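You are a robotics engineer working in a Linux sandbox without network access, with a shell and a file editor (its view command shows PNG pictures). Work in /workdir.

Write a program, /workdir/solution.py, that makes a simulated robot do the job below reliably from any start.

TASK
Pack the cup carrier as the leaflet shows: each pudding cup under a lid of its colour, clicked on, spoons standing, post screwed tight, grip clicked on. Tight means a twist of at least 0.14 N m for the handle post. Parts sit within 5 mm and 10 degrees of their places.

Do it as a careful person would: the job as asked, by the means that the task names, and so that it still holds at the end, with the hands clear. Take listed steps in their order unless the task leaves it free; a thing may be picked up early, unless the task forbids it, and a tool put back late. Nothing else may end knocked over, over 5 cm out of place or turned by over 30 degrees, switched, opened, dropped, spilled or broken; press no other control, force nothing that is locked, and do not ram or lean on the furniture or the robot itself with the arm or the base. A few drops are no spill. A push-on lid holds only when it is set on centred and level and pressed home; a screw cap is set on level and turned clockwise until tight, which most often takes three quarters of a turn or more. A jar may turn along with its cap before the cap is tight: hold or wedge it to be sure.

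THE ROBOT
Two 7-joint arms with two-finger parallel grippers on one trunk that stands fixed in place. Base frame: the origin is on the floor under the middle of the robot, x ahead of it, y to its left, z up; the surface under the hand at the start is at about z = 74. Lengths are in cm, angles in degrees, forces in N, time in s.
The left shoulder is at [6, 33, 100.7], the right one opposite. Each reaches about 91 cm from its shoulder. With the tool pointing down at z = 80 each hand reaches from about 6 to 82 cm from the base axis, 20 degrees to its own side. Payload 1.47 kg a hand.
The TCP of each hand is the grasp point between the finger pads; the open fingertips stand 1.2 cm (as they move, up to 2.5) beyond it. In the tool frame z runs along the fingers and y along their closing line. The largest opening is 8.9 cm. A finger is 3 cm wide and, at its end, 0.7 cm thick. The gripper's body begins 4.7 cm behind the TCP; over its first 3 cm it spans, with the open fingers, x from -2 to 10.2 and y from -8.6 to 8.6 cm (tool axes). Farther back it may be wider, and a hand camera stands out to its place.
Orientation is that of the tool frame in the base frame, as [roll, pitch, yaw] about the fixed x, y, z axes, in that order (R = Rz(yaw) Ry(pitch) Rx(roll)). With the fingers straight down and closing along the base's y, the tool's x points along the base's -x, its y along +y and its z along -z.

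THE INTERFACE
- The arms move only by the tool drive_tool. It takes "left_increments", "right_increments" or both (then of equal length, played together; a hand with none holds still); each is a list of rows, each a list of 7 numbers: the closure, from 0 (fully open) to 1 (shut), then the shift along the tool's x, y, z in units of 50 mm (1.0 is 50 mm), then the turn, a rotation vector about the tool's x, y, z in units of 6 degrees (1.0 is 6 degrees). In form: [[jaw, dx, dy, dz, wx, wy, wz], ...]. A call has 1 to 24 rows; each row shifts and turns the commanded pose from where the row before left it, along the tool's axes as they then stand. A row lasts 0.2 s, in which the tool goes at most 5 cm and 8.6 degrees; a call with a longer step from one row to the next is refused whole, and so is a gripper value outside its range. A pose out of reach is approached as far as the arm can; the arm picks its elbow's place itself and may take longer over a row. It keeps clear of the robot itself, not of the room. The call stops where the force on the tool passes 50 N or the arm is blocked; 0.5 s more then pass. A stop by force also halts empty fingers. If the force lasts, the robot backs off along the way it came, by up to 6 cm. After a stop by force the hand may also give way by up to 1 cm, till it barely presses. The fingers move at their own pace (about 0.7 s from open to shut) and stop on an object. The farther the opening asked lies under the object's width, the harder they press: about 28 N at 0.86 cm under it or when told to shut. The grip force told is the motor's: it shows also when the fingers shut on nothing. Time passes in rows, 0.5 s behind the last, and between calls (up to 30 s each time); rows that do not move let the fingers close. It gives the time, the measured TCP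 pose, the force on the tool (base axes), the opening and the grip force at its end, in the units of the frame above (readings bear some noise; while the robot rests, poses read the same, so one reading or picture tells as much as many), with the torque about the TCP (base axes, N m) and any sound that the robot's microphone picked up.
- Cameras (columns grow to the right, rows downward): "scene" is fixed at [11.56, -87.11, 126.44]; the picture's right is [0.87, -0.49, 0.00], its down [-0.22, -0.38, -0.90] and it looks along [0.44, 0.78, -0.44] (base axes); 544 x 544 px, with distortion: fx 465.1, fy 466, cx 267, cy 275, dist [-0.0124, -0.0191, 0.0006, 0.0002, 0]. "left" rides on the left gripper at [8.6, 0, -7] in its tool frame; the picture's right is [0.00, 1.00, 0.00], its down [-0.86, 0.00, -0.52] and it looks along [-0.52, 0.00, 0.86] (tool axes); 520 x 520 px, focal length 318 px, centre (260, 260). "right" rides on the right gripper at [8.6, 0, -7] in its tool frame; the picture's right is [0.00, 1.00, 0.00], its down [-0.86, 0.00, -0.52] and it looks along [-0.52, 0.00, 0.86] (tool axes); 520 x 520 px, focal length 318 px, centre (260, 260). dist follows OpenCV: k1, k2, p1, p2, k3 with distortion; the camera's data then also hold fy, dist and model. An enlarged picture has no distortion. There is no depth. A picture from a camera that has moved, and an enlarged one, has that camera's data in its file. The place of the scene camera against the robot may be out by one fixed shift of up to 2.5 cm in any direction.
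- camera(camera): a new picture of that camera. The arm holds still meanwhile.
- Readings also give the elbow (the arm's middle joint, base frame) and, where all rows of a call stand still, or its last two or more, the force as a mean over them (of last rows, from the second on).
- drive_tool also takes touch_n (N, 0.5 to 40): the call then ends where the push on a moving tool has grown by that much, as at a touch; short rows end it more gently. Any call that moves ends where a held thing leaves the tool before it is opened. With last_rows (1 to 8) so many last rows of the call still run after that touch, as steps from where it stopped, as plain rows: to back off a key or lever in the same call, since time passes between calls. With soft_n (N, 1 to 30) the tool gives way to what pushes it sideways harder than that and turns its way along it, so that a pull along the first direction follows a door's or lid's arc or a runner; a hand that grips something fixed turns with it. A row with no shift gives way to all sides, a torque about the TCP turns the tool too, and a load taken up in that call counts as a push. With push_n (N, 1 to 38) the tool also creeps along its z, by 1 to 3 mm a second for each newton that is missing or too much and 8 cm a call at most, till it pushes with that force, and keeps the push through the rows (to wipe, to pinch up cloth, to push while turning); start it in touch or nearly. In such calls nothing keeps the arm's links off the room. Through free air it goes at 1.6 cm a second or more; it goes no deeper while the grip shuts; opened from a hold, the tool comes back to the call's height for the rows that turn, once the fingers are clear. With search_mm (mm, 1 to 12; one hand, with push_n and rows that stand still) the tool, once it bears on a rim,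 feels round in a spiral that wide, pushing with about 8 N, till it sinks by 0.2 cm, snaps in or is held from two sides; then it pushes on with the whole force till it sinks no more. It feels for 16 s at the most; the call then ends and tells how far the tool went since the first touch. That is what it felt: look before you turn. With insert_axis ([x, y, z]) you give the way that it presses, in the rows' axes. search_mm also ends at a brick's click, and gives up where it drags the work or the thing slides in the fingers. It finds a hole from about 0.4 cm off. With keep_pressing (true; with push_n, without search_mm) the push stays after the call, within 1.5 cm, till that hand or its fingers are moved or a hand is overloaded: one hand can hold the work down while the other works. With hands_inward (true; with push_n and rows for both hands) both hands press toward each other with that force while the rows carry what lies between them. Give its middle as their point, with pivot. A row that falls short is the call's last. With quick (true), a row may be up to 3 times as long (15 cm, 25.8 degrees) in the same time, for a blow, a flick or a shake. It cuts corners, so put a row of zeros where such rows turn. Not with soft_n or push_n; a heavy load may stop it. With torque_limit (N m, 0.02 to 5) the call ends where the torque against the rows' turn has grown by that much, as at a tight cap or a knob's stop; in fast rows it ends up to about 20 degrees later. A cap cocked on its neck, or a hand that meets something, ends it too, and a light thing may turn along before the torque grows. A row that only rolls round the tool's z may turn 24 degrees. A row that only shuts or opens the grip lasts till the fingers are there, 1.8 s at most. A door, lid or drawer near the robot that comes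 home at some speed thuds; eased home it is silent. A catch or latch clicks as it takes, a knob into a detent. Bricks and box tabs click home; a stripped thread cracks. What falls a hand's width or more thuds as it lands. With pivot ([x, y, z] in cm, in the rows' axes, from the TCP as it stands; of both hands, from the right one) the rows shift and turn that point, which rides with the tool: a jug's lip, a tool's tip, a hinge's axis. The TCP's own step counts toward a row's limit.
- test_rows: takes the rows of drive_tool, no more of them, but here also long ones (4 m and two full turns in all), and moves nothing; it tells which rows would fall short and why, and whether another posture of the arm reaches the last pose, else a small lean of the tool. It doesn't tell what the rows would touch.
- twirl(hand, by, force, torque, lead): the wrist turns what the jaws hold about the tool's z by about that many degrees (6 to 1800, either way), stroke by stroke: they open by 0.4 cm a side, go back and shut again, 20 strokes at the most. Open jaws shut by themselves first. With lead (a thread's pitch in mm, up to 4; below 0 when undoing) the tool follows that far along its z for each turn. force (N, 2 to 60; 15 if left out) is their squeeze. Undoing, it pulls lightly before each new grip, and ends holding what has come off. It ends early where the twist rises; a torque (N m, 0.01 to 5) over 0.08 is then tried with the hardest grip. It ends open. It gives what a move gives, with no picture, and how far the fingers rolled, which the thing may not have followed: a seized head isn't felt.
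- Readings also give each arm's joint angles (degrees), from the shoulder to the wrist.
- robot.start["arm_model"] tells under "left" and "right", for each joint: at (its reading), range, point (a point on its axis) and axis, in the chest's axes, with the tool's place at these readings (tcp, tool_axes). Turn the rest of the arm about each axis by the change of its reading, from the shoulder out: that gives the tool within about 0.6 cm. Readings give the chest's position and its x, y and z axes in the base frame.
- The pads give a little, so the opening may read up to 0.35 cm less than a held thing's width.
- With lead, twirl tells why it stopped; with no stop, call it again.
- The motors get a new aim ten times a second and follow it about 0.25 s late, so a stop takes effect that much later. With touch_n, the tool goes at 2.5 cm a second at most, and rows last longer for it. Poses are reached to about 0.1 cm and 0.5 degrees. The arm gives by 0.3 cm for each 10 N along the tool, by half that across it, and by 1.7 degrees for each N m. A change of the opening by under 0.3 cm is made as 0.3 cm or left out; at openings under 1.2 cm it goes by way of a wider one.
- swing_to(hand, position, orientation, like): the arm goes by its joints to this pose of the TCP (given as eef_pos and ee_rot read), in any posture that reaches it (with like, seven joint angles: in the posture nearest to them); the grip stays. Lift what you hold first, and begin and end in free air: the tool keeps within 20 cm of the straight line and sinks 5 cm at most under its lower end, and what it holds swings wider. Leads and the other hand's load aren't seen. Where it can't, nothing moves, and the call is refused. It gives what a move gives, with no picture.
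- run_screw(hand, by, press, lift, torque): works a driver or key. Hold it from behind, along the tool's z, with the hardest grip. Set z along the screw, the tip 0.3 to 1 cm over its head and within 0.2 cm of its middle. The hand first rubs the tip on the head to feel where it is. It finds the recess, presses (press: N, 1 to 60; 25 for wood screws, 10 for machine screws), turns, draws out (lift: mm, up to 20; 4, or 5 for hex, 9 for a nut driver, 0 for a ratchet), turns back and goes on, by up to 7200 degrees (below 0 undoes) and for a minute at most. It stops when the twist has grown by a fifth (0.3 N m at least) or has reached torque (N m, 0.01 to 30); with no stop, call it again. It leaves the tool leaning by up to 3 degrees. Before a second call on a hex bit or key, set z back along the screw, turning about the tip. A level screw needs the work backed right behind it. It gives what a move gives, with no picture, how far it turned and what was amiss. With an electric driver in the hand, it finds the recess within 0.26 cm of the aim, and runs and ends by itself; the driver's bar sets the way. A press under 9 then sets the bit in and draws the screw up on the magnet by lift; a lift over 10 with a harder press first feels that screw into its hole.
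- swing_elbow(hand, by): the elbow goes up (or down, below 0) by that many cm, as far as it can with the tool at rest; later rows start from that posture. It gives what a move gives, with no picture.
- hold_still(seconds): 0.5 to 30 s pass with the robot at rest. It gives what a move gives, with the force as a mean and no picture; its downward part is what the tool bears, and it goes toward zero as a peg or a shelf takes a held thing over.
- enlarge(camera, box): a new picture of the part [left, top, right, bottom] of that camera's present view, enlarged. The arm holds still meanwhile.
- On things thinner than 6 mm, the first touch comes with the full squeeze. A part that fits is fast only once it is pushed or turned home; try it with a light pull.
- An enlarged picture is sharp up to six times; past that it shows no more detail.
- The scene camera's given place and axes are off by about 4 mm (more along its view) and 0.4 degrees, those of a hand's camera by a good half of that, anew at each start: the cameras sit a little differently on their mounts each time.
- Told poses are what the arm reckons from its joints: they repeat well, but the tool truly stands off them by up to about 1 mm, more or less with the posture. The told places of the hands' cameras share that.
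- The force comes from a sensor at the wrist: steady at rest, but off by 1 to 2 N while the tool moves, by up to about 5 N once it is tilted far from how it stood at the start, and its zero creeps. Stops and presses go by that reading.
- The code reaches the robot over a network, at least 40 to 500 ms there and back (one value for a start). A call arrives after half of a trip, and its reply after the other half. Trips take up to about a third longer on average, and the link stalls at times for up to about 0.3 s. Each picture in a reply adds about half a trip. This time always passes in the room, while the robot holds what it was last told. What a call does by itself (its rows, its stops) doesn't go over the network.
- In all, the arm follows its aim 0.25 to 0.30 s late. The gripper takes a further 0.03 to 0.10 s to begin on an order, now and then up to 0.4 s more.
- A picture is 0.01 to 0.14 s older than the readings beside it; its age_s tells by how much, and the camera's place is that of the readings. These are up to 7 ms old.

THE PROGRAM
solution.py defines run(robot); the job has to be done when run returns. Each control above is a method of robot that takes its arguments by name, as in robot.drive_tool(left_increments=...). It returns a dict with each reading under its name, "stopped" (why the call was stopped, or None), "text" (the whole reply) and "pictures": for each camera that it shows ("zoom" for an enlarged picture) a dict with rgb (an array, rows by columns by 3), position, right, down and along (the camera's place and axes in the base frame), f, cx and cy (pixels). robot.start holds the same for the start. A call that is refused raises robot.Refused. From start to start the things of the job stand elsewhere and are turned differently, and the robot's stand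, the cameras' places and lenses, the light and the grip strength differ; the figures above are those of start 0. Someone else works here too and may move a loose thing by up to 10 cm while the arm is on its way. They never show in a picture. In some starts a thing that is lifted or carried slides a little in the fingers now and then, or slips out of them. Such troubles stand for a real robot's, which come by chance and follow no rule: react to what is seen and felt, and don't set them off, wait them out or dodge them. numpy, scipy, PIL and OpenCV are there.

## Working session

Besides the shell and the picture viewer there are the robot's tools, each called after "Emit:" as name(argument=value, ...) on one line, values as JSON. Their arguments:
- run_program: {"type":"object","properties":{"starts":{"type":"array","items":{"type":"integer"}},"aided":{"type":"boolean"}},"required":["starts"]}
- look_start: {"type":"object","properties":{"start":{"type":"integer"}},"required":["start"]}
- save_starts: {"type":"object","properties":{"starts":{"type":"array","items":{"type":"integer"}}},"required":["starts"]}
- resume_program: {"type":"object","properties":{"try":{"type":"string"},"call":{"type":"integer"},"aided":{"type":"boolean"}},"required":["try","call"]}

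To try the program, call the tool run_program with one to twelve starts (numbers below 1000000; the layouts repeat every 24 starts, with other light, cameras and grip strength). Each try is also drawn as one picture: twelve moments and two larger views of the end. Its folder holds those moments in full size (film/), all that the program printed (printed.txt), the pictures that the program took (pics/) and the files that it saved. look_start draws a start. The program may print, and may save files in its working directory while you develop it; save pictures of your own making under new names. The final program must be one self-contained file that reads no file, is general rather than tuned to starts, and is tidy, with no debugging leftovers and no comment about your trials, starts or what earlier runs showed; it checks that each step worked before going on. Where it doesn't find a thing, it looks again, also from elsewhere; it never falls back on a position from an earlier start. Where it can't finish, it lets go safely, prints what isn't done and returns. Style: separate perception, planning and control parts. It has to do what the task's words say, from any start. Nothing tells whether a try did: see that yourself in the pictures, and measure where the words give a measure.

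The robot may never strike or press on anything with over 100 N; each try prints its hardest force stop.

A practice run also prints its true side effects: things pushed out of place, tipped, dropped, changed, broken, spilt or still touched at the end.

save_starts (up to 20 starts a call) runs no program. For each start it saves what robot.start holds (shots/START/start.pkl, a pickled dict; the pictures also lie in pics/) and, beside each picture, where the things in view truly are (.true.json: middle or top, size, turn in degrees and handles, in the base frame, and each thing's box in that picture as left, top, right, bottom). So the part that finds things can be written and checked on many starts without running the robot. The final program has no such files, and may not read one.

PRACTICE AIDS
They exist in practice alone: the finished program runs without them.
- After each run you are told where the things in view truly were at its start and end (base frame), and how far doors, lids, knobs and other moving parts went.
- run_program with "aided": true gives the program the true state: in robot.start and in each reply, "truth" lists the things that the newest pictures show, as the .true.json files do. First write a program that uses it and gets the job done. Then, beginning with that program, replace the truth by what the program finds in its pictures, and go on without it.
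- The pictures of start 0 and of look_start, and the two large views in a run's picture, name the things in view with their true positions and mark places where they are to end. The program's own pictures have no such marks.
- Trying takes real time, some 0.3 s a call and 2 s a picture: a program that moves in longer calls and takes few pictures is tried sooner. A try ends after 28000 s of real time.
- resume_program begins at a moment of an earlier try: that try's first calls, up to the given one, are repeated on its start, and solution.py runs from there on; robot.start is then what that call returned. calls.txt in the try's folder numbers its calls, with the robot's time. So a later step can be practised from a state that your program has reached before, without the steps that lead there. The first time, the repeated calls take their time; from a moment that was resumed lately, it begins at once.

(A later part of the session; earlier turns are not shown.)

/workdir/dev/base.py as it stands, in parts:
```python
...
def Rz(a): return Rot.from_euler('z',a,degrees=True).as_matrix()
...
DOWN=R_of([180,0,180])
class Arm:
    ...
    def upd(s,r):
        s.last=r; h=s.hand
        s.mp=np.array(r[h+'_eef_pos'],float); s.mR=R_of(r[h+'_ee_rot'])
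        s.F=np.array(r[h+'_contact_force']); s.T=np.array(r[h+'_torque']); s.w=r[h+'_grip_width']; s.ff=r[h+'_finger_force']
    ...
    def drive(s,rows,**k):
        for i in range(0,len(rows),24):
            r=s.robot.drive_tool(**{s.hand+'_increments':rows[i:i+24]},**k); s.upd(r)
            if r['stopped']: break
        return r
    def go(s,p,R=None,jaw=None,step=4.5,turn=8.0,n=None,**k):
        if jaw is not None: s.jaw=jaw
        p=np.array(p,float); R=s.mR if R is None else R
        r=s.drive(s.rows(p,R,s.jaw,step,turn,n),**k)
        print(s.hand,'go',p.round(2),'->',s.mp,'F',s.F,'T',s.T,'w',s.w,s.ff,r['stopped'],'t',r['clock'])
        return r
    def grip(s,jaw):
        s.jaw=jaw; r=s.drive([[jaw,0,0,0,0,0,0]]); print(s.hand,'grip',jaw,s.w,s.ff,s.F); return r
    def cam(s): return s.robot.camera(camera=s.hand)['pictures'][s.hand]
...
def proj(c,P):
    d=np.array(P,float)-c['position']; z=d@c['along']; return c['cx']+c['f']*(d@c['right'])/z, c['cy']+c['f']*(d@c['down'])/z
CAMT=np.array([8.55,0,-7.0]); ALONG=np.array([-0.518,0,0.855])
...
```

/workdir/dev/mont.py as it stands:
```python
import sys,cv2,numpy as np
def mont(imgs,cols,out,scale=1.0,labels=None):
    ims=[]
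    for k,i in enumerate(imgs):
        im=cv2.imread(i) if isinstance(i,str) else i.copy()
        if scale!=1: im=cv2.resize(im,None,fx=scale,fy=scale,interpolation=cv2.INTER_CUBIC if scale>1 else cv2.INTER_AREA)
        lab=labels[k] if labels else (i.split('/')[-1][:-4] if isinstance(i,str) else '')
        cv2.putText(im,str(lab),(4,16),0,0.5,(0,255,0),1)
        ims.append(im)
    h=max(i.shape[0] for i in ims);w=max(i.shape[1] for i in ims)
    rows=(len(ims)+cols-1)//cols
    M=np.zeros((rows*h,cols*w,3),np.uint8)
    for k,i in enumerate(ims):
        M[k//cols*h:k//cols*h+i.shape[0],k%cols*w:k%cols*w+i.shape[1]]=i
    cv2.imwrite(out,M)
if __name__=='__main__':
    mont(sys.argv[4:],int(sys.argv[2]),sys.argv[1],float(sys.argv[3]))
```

View /workdir/view/a.png

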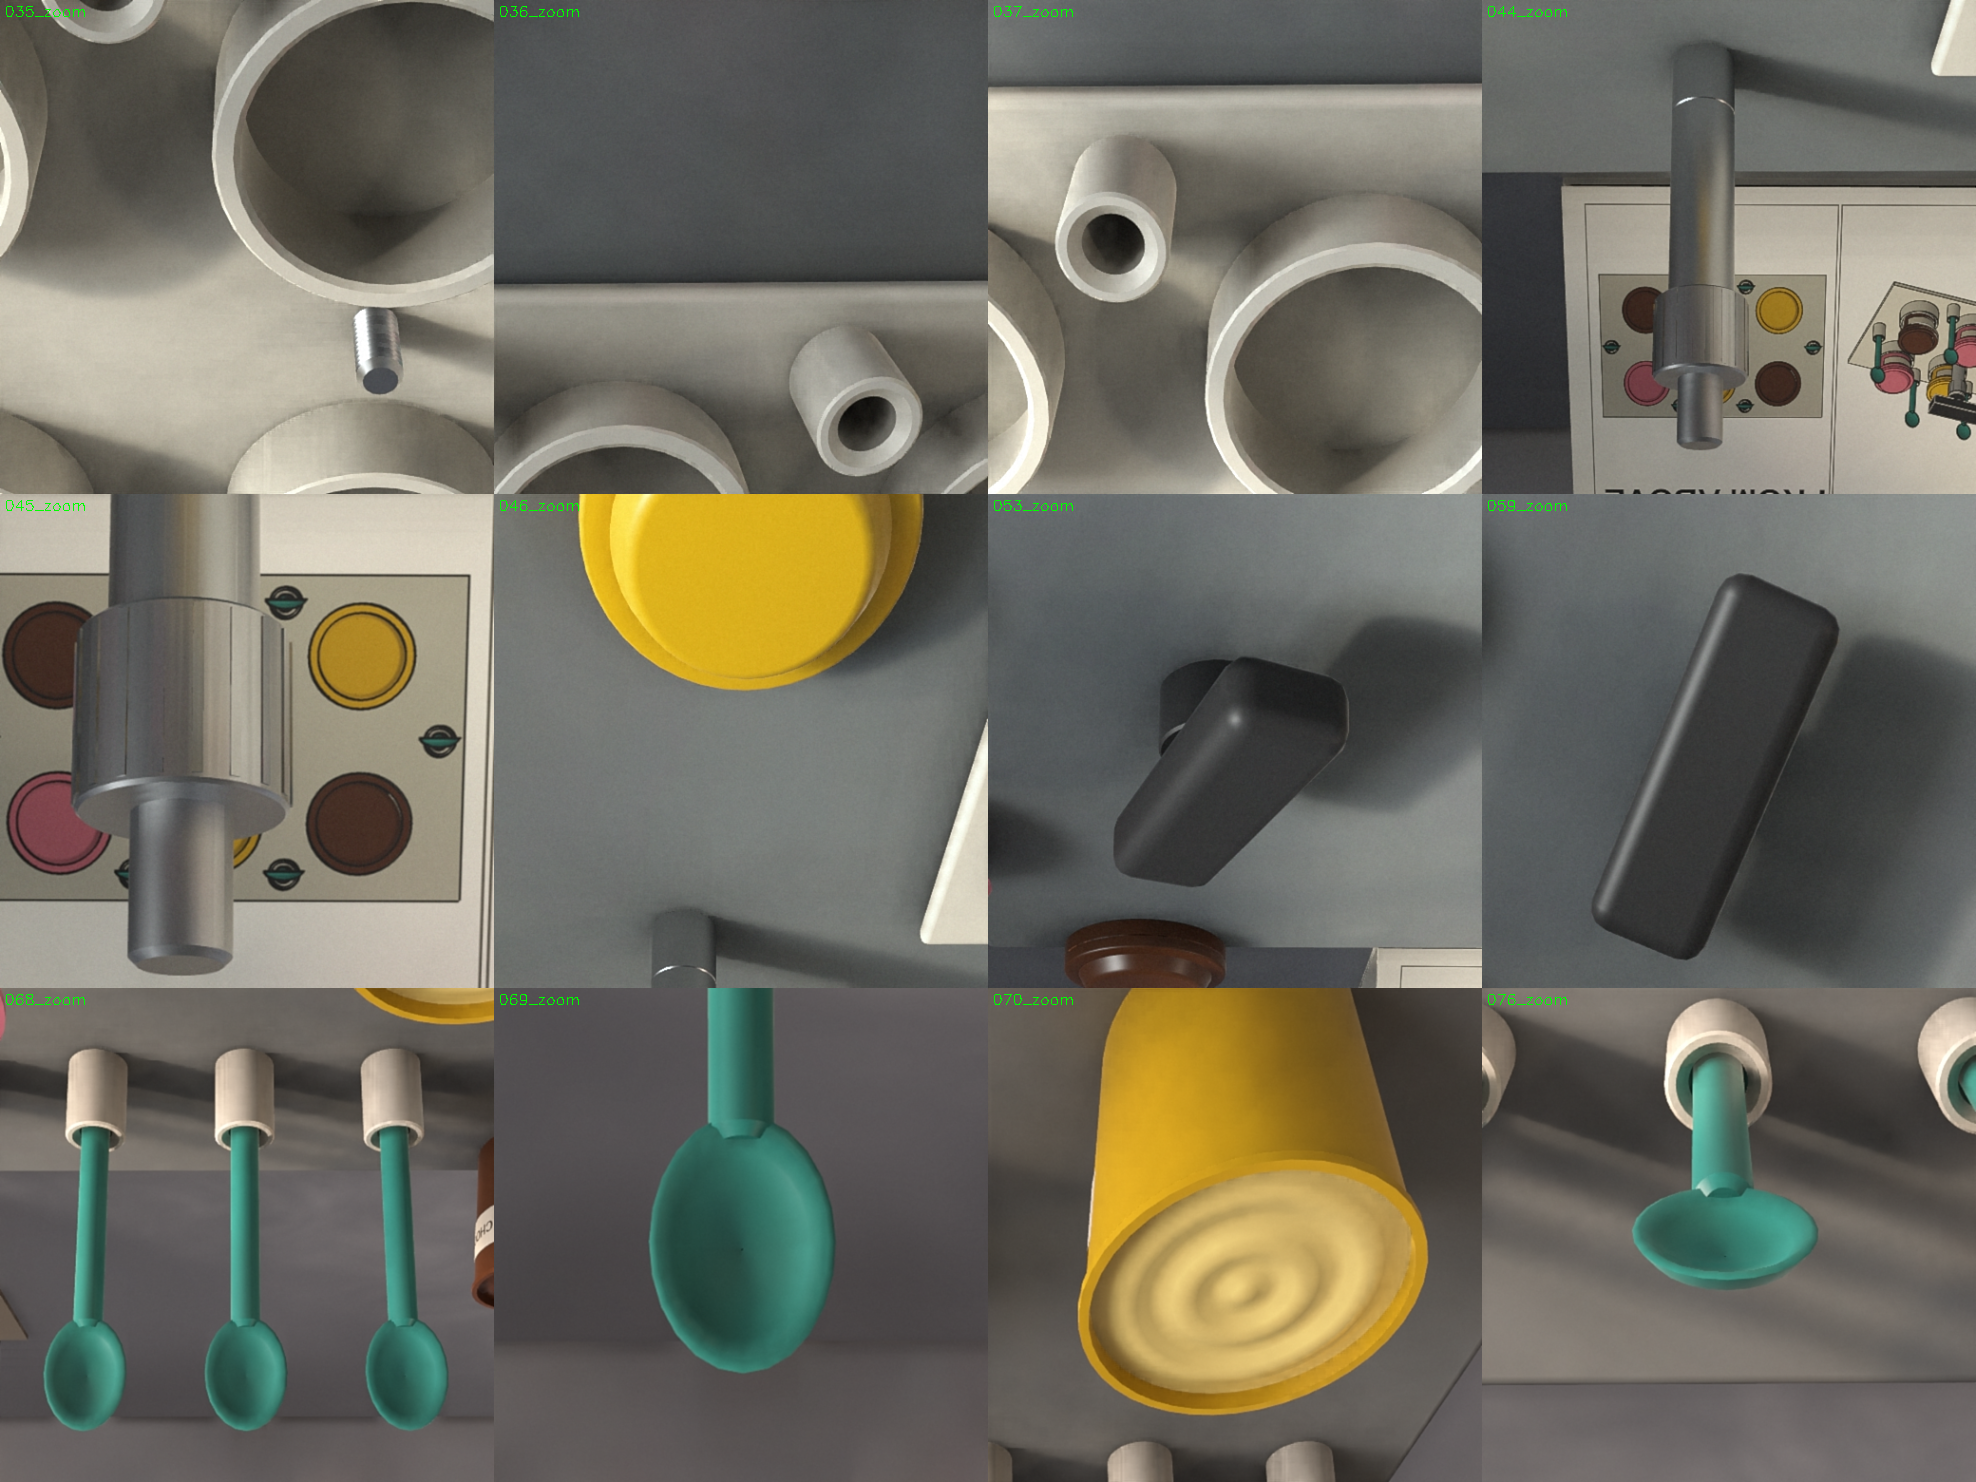

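View /workdir/view/b.png

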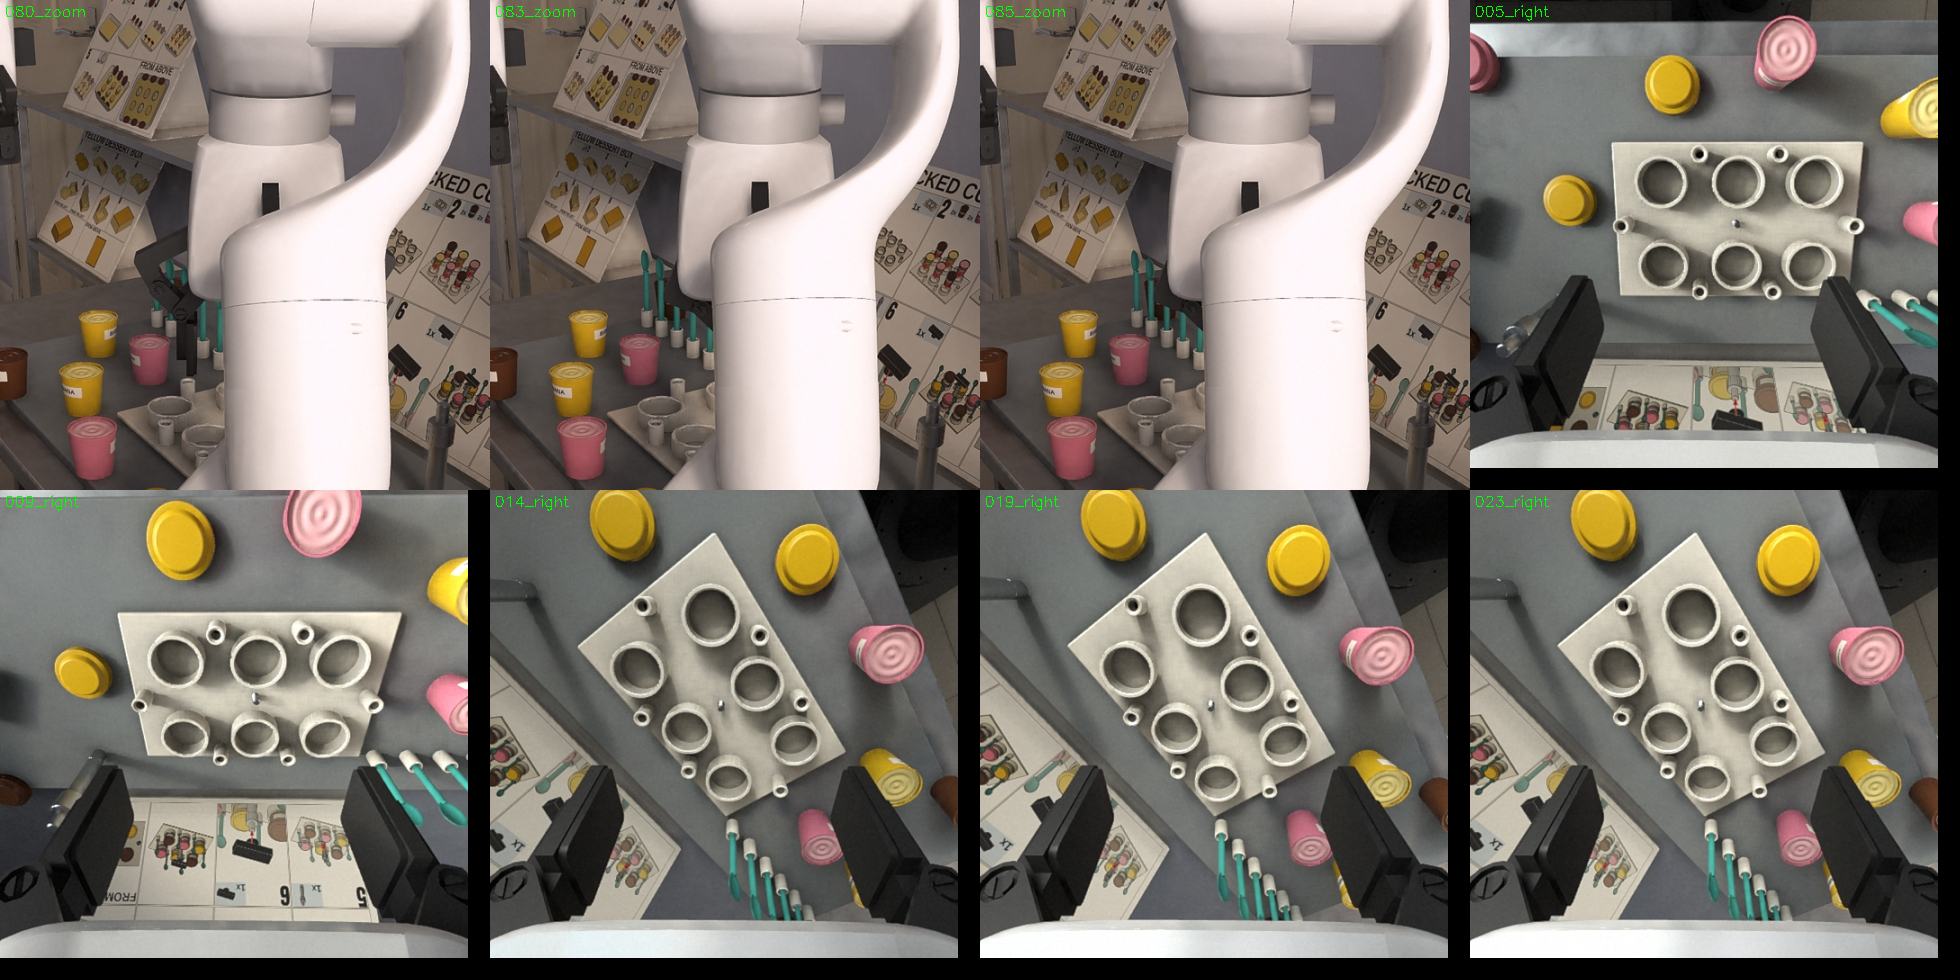

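```bash
cd /workdir; cat > dev/tools.py <<'E'
import json,glob,cv2,numpy as np,sys,os
sys.path.insert(0,'/workdir/dev')
from mont import mont
def loadpic(path):
    path=path[:-4] if path.endswith('.png') else path
    c=json.load(open(path+'.json'))
    for k in ('position','right','down','along'): c[k]=np.array(c[k],float)
    c['rgb']=cv2.imread(path+'.png')[:,:,::-1].copy()
    return c
def ray(c,u,v):
    d=c['along']+c['right']*(u-c['cx'])/c['f']+c['down']*(v-c['cy'])/c['f']; return d/np.linalg.norm(d)
def onplane(c,u,v,k,val):
    d=ray(c,u,v); return c['position']+d*(val-c['position'][k])/d[k]
def tri(obs):
    A=np.zeros((3,3));b=np.zeros(3)
    for c,u,v in obs:
        d=ray(c,u,v);M=np.eye(3)-np.outer(d,d);A+=M;b+=M@c['position']
    return np.linalg.solve(A,b)
def ortho(c,o,ex,ey,w,h,res=0.02):
    """picture resampled on the plane through o"""
    X,Y=np.meshgrid(np.arange(0,w,res),np.arange(0,h,res))
    P=np.array(o,float)+X[...,None]*np.array(ex,float)+Y[...,None]*np.array(ey,float)-c['position']
    z=P@c['along'];u=c['cx']+c['f']*(P@c['right'])/z;v=c['cy']+c['f']*(P@c['down'])/z
    im=cv2.remap(c['rgb'][:,:,::-1],u.astype('f4')-.5,v.astype('f4')-.5,cv2.INTER_CUBIC)
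    return im
def grid(im,res,step=1.0):
    im=im.copy()
    for k in np.arange(0,im.shape[1]*res,step):
        x=int(round(k/res)); im[:,x:x+1]=im[:,x:x+1]*0.6+np.array([0,100,0]); cv2.putText(im,'%g'%k,(x+2,im.shape[0]-4),0,.4,(0,255,0))
    for k in np.arange(0,im.shape[0]*res,step):
        y=int(round(k/res)); im[y:y+1]=im[y:y+1]*0.6+np.array([0,100,0]); cv2.putText(im,'%g'%k,(2,y+12),0,.4,(0,255,0))
    return im
E
python3 - <<'E'
import sys; sys.path.insert(0,'dev')
from tools import *
d='runs/005_start0/pics/'
print(open(d+'035_zoom.json').read(),open(d+'034_right.json').read())
a=loadpic(d+'005_right');b=loadpic(d+'009_right');c=loadpic(d+'014_right')
s=1/0.9
def A(x,y):return (a,(x-1470)*s,y*s)
def B(x,y):return (b,(x)*s,(y-490)*s)
def C(x,y):return (c,(x-490)*s,(y-490)*s)
for n,o in dict(c1=[A(1612,143),B(118,613),C(715,533)],c2=[A(1863,142),B(402,612),C(847,751)],c3=[A(1620,295),B(148,755),C(578,646)],
  s1=[A(1698,153),B(215,635),C(760,635)],s2=[A(1780,153),B(304,634),C(802,702)],s3=[A(1620,226),B(139,705),C(642,606)],s4=[A(1857,226),B(376,705),C(780,791)],s5=[A(1699,292),B(220,759),C(641,717)],
  r1=[A(1662,182),B(176,661),C(711,615)],r2=[A(1738,182),B(258,661),C(757,684)],r4=[A(1664,266),B(185,737),C(638,671)]).items(): print(n,tri(o).round(2))
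E
```

```text
{"position": [46.49, -9.95, 95.05], "right": [0.0055, 1.0, -0.0008], "down": [0.7323, -0.0036, 0.681], "along": [0.681, -0.0043, -0.7323], "f": 1424.3, "cx": 260.0, "cy": 470.7, "age_s": 0.047} {"position": [46.49, -9.95, 95.05], "right": [0.0056, 1.0, -0.0007], "down": [0.7323, -0.0036, 0.681], "along": [0.681, -0.0043, -0.7323], "f": 317.7, "cx": 260.0, "cy": 260.0, "age_s": 0.05}
c1 [ 52.18 -21.25  75.72]
c2 [52.06  5.65 75.88]
c3 [ 69.59 -21.34  75.57]
s1 [ 53.52 -11.94  78.29]
s2 [53.49 -3.81 78.09]
s3 [ 60.89 -20.15  78.09]
s4 [61.    4.83 77.75]
s5 [ 68.4  -11.92  77.73]
r1 [ 56.34 -15.88  77.24]
r2 [56.34 -7.82 77.27]
r4 [ 65.49 -15.84  77.32]
```

```bash
cd /workdir; cat > dev/meas.py <<'E'
from tools import *
from scipy.spatial.transform import Rotation as Rot
from scipy.optimize import least_squares
from scipy.ndimage import gaussian_filter1d
def camof(c,dl):
    R=np.stack([c['right'],c['down'],c['along']],1); U,_,V=np.linalg.svd(R); R=U@V
    return c['position']+R@dl[:3], R@Rot.from_rotvec(np.radians(dl[3:6])).as_matrix()
def prj(c,dl,P):
    p,R=camof(c,dl); q=(P-p)@R; k=1+(dl[6] if len(dl)>6 else 0)
    return np.stack([c['cx']+k*c['f']*q[:,0]/q[:,2],c['cy']+k*c['f']*q[:,1]/q[:,2]],1)
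def circ(cx,cy,z,r,n=40,a0=0,a1=360):
    a=np.radians(np.linspace(a0,a1,n,endpoint=False)); o=np.stack([np.cos(a),np.sin(a),0*a],1)
    return np.array([cx,cy,z])+r*o, np.stack([-np.sin(a),np.cos(a),0*a],1), o
def search(c,uv,n,L,pol):
    g=c['rgb'].astype('f4').mean(2); s=np.arange(-L-2,L+2.01,.25); t=np.stack([-n[:,1],n[:,0]],1)
    pr=0
    for k in (-1,0,1):
        q=uv[:,None]+s[None,:,None]*n[:,None]+k*t[:,None]-.5
        pr=pr+cv2.remap(g,q[...,0].astype('f4'),q[...,1].astype('f4'),cv2.INTER_LINEAR)/3
    d=gaussian_filter1d(pr,2.5,axis=1,order=1)*4
    d=np.where(pol[:,None]==0,abs(d),-d*pol[:,None]); d[:,abs(s)>L]=0
    i=d.argmax(1).clip(1,len(s)-2); r=np.arange(len(i)); a,b,e=d[r,i-1],d[r,i],d[r,i+1]
    off=s[i]+.25*np.clip(.5*(a-e)/(a-2*b+e-1e-9),-1,1)
    ok=(b>3)&(abs(s[i])<L-.2)&(uv.min(1)>4)&(uv.max(1)<516)
    return off,ok
def fit(model,x0,free,views,Ls=(6,4,3,2,2),draw=None,fixcam=False):
    x=dict(x0)
    for L in Ls:
        obs=[]
        for c in views:
            dl=np.array([x['d%d'%i] for i in range(7)]); P,T,O,pol=model(x,c)
            uv=prj(c,dl,P); t=prj(c,dl,P+.01*T)-uv; t/=np.linalg.norm(t,axis=1)[:,None]; n=np.stack([-t[:,1],t[:,0]],1)
            n*=np.sign(((prj(c,dl,P+.01*O)-uv)*n).sum(1))[:,None]
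            off,ok=search(c,uv,n,L*(c['f']/318)**.7,pol); obs.append((uv+off[:,None]*n,n,ok))
        def res(v):
            y=dict(x); y.update(zip(free,v)); dl=np.array([y['d%d'%i] for i in range(7)])
            return np.concatenate([((prj(c,dl,model(y,c)[0])-e)*n).sum(1)[ok] for c,(e,n,ok) in zip(views,obs)])
        r=least_squares(res,[x[k] for k in free],loss='cauchy',f_scale=max(.4,L/8),diff_step=None); x.update(zip(free,r.x))
    print('med',np.median(abs(r.fun)),len(r.fun)); print({k:round(float(x[k]),3) for k in free})
    if draw:
        ims=[]
        for c in views:
            im=cv2.resize(c['rgb'][:,:,::-1],None,fx=2,fy=2,interpolation=cv2.INTER_CUBIC)
            for u,v in prj(c,np.array([x['d%d'%i] for i in range(7)]),model(x,c)[0]): cv2.circle(im,(int((u*2-.5)*16),int((v*2-.5)*16)),12,(0,0,255),-1,16,4)
            ims.append(im)
        mont(ims[:4],2,draw,0.9)
    return x
def carrier(x,c):
    out=[]
    def add(t,pol): out.append((*t,np.full(len(t[0]),pol)))
    for i in (-1,1):
        for j in (-1,0,1):
            add(circ(i*x['rx'],j*x['ry'],x['rh'],x['ro']),1); add(circ(i*x['rx'],j*x['ry'],x['rh'],x['ri']),-1)
    for sx,sy in [(i*x['sx'],j*x['sy']) for i in(-1,1) for j in (-1,1)]+[(0,x['se']),(0,-x['se'])]:
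        add(circ(sx,sy,x['sh'],x['so'],20),1); add(circ(sx,sy,x['hh'],x['si'],20),-1)
    s=np.linspace(-.9,.9,30)[:,None]
    for sg in (-1,1):
        add((np.array([sg*x['px'],0,x['ph']])+s*[0,x['py'],0],s*0+[0,1,0],s*0+[sg,0,0]),1)
        add((np.array([0,sg*x['py'],x['ph']])+s*[x['px'],0,0],s*0+[1,0,0],s*0+[0,sg,0]),1)
    P,T,O,pol=[np.concatenate(k) for k in zip(*out)]
    R=Rot.from_euler('z',x['yaw'],degrees=True).as_matrix()
    return P@R.T+[x['x'],x['y'],x['z']],T@R.T,O@R.T,pol
if __name__=='__main__':
    d='/workdir/runs/005_start0/pics/'
    V=[loadpic(d+n) for n in ('034_right','037_zoom','035_zoom','014_right','005_right','009_right','029_right','036_zoom')]
    x=dict(x=60.95,y=-7.85,z=75.6,yaw=0,rx=4.55,ry=8.05,rh=2.2,ro=2.65,ri=2.3,sx=7.45,sy=4.05,se=12.45,sh=2.5,so=.8,hh=2.3,si=.46,px=8.72,py=13.47,ph=.25,**{'d%d'%i:0 for i in range(7)})
    x=fit(carrier,x,['x','y','z','yaw'],[V[i] for i in (0,3,4,5,6)],Ls=(8,6,4))
    x=fit(carrier,x,[k for k in x if k not in('z','d6')],[V[i] for i in (0,3,4,5,6)],Ls=(4,3,2))
    x=fit(carrier,x,[k for k in x if k not in('z','d6')],V,Ls=(3,2,1.5,1.5),draw='/workdir/view/a.png')
    fit(carrier,x,[k for k in x if k not in('z',)],V,Ls=(1.5,1.5))
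E
cd dev; python3 meas.py
```

```text
med 1.2094835505240775 4066
{'x': 61.0, 'y': -7.76, 'z': 75.722, 'yaw': 0.057}
med 0.2964339195132395 4094
{'x': 61.112, 'y': -8.028, 'yaw': -0.021, 'rx': 4.48, 'ry': 7.961, 'rh': 2.788, 'ro': 2.686, 'ri': 2.285, 'sx': 7.263, 'sy': 3.98, 'se': 12.146, 'sh': 3.205, 'so': 0.847, 'hh': 3.052, 'si': 0.459, 'px': 8.695, 'py': 13.397, 'ph': 0.735, 'd0': -0.004, 'd1': 0.235, 'd2': -0.286, 'd3': -0.245, 'd4': -0.46, 'd5': -0.116}
med 0.3209170695385085 4315
{'x': 61.113, 'y': -8.026, 'yaw': -0.075, 'rx': 4.479, 'ry': 7.963, 'rh': 2.775, 'ro': 2.681, 'ri': 2.284, 'sx': 7.259, 'sy': 3.973, 'se': 12.148, 'sh': 3.193, 'so': 0.848, 'hh': 3.047, 'si': 0.467, 'px': 8.737, 'py': 13.429, 'ph': 0.654, 'd0': -0.045, 'd1': 0.214, 'd2': -0.276, 'd3': -0.275, 'd4': -0.39, 'd5': -0.055}
med 0.3215031589555779 4314
{'x': 61.112, 'y': -8.026, 'yaw': -0.074, 'rx': 4.479, 'ry': 7.962, 'rh': 2.774, 'ro': 2.68, 'ri': 2.284, 'sx': 7.258, 'sy': 3.972, 'se': 12.147, 'sh': 3.192, 'so': 0.847, 'hh': 3.046, 'si': 0.467, 'px': 8.737, 'py': 13.428, 'ph': 0.653, 'd0': -0.045, 'd1': 0.213, 'd2': -0.276, 'd3': -0.275, 'd4': -0.389, 'd5': -0.056, 'd6': 0.0}
```

View /workdir/view/a.png

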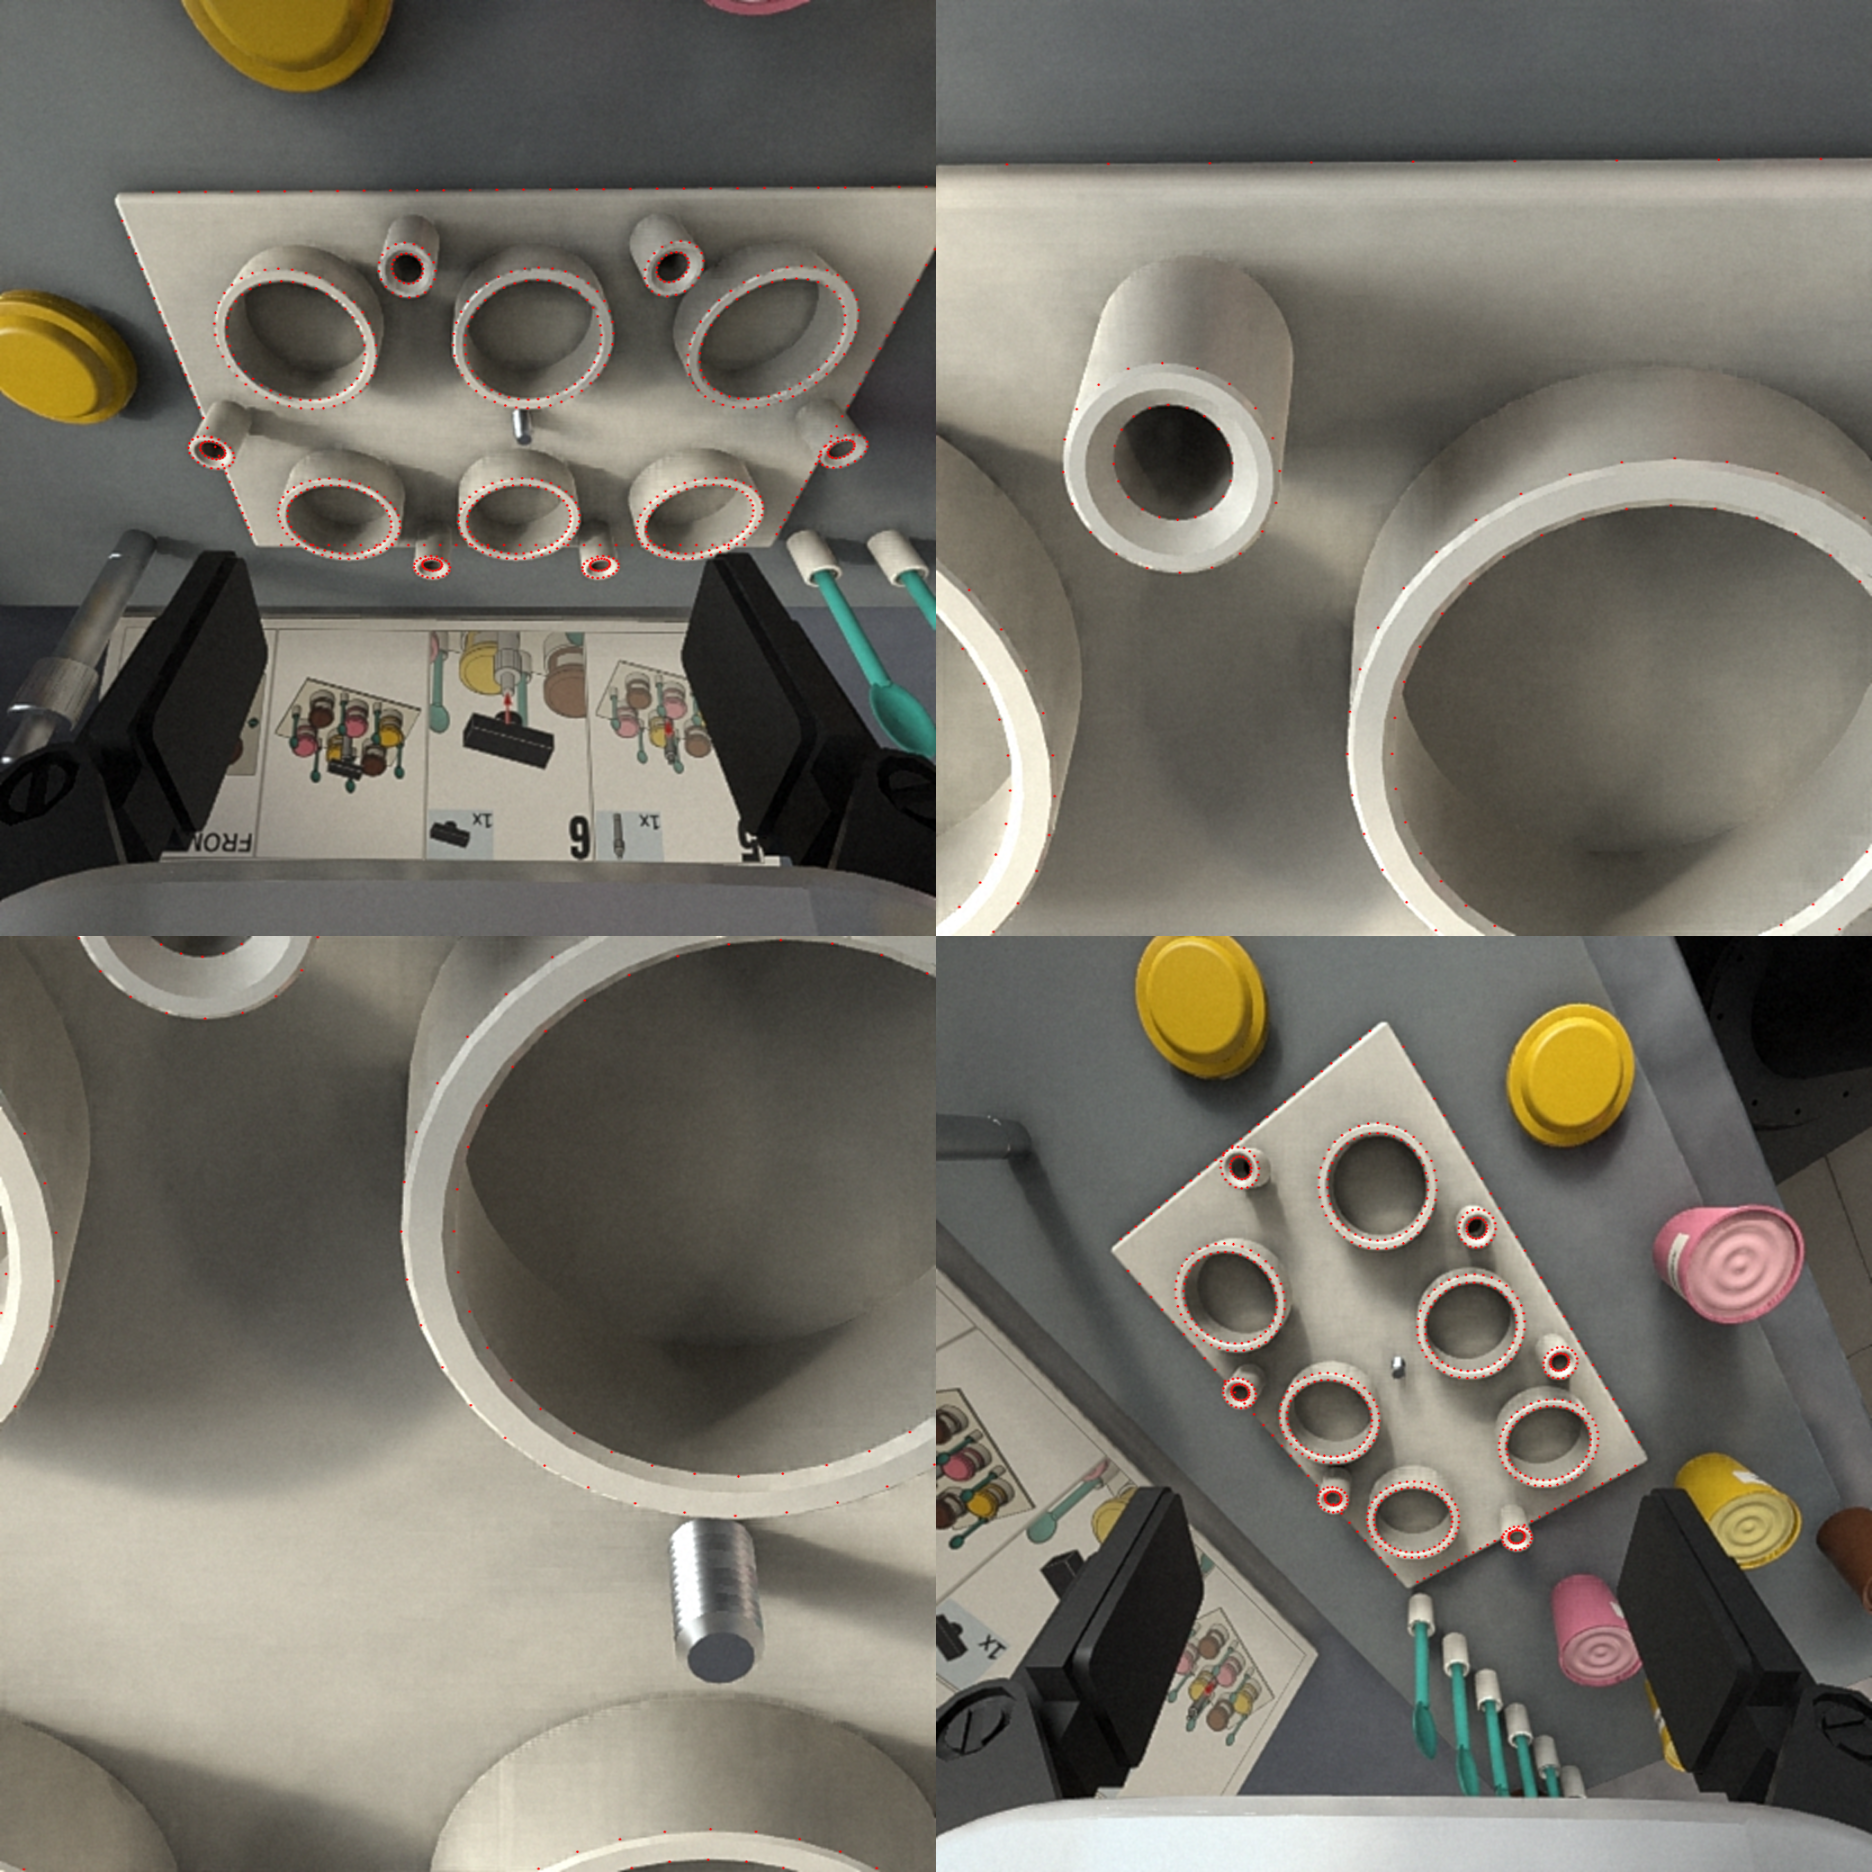

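```bash
cd /workdir; cat > dev/e1.py <<'E'
def run(robot):
    R=Arm(robot,'right');L=Arm(robot,'left')
    f=open('log.txt','w')
    def pr(*a): print(*a,file=f,flush=True)
    def show(A,tag=''):
        r=A.last;h=A.hand
        pr(tag,A.mp,r[h+'_ee_rot'],'q',r[h+'_joint angles'],'el',r[h+'_elbow'],'F',A.F,'w',A.w,r['stopped'])
    sys.stdout=open('out.txt','w')
    R.go([50,-30,100],Rz(-90)@DOWN); show(R)
    R.go([50,-30,100],Rz(-179)@DOWN); show(R)
    for d in (.05,.05,.05,.05,-.05,-.05,-.05,-.05,3,-3,3,-3,0,0):
        R.drive([[0,d/5,0,0,0,0,0]]); pr(d,R.mp,R.last['right_ee_rot'])
    for p in ([65,-10,90],[45,0,85],[70,-45,90],[40,-55,85],[40,-20,95]):
        R.go(p,Rz(180)@DOWN); show(R,str(p))
    for jaw in (0,.2,.4,.7,1):
        R.go([50,-28,80],Rz(180)@DOWN,jaw=jaw); R.grip(jaw)
        r=R.go([50,-28,75],step=.15,touch_n=2); show(R,'touch'); 
        if jaw==0: pr(r['text'])
        R.upd(robot.hold_still(seconds=.5)); show(R,'  still')
        R.drive([[jaw,0,0,-1/5,0,0,0]]); show(R,'  up1')
    # carrier: plate top, ring top, socket top
    for p,z in (([61,-14,80.5],77),([56.5,-13.5,82.5],79),([53.7,-12,83],79.5),([61,-8,83],78)):
        R.go([R.mp[0],R.mp[1],85]);R.go([p[0],p[1],85],Rz(180)@DOWN);R.go(p)
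        R.go([p[0],p[1],z],step=.15,touch_n=2); R.upd(robot.hold_still(seconds=.5)); show(R,'probe')
    R.go([R.mp[0],R.mp[1],95])
    c=robot.start['pictures']['scene']
    for yaw,jaw in ((-120,0),(-120,0.4),(-120,0.85),(-210,0.85)):
        R.go([45,-40,95],Rz(yaw)@DOWN,jaw=jaw,n=14); show(R)
        u,v=proj(c,[45,-40,103]); robot.enlarge(camera='scene',box=[int(u-115),int(v-115),int(u+115),int(v+115)])
    R.go([59,-8,88],Rz(180)@DOWN)
    for jaw in (0,.3,.45,.7,.9):
        R.grip(jaw); R.cam(); show(R)
    r=robot.test_rows(right_increments=[[0,0,0,0,0,0,0],[0,8,0,0,0,0,0]]); pr(r)
    r=robot.test_rows(right_increments=[[0,0,0,-1,0,0,0]]); pr(r)
E
cat dev/base.py dev/e1.py > solution.py
```

```text
(no output)
```

Emit:
run_program(starts=[0])

```text
start 0: the program ran to its end; ended at 137 s after 88 calls; force stops 0; side effects: none; picture: runs/006_start0/film.png
truly, at the start (base frame, cm): yellow pudding cup middle [49.9, 9.4, 78.1], turned -87.0 degrees; teal sundae spoon middle [70.0, 29.0, 81.1], turned -90.0 degrees; pink pudding cup middle [60.7, 13.2, 78.1], turned -120.0 degrees; teal sundae spoon middle [70.0, 24.7, 81.1], turned -90.0 degrees; brown pudding cup middle [44.0, 18.1, 78.1], turned -85.0 degrees; teal sundae spoon middle [70.0, 20.4, 81.1], turned -90.0 degrees; brown pudding cup middle [74.9, 30.6, 78.1], turned 15.0 degrees; teal sundae spoon middle [70.0, 16.1, 81.1], turned -90.0 degrees; yellow pudding cup middle [58.9, 24.3, 78.1], turned 56.0 degrees; teal sundae spoon middle [70.0, 11.8, 81.1], turned -90.0 degrees; pink pudding cup middle [45.0, -4.3, 78.1], turned 88.0 degrees; teal sundae spoon middle [70.0, 7.5, 81.1], turned -90.0 degrees; yellow cup lid middle [58.5, -26.5, 76.4], turned -90.0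 degrees; pink cup lid middle [44.4, -35.7, 76.4], turned -67.0 degrees; brown cup lid middle [76.3, -42.4, 76.4], turned 27.0 degrees; brown cup lid middle [56.6, -48.6, 76.1], turned -178.0 degrees
truly, at the end (base frame, cm): yellow pudding cup middle [49.9, 9.4, 78.1], turned -87.0 degrees; teal sundae spoon middle [70.0, 29.0, 81.1], turned -90.0 degrees; pink pudding cup middle [60.7, 13.2, 78.1], turned -120.0 degrees; teal sundae spoon middle [70.0, 24.7, 81.1], turned -90.0 degrees; brown pudding cup middle [44.0, 18.1, 78.1], turned -85.0 degrees; teal sundae spoon middle [70.0, 20.4, 81.1], turned -90.0 degrees; brown pudding cup middle [74.9, 30.6, 78.1], turned 15.0 degrees; teal sundae spoon middle [70.0, 16.1, 81.1], turned -90.0 degrees; yellow pudding cup middle [58.9, 24.3, 78.1], turned 56.0 degrees; teal sundae spoon middle [70.0, 11.8, 81.1], turned -90.0 degrees; pink pudding cup middle [45.0, -4.3, 78.1], turned 88.0 degrees; teal sundae spoon middle [70.0, 7.5, 81.1], turned -90.0 degrees; yellow cup lid middle [58.5, -26.5, 76.4], turned -90.0 degrees; pink cup lid middle [44.4, -35.7, 76.4], turned -67.0 degrees; brown cup lid middle [76.3, -42.4, 76.4], turned 27.0 degrees; brown cup lid middle [56.6, -48.6, 76.1], turned -178.0 degrees
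```

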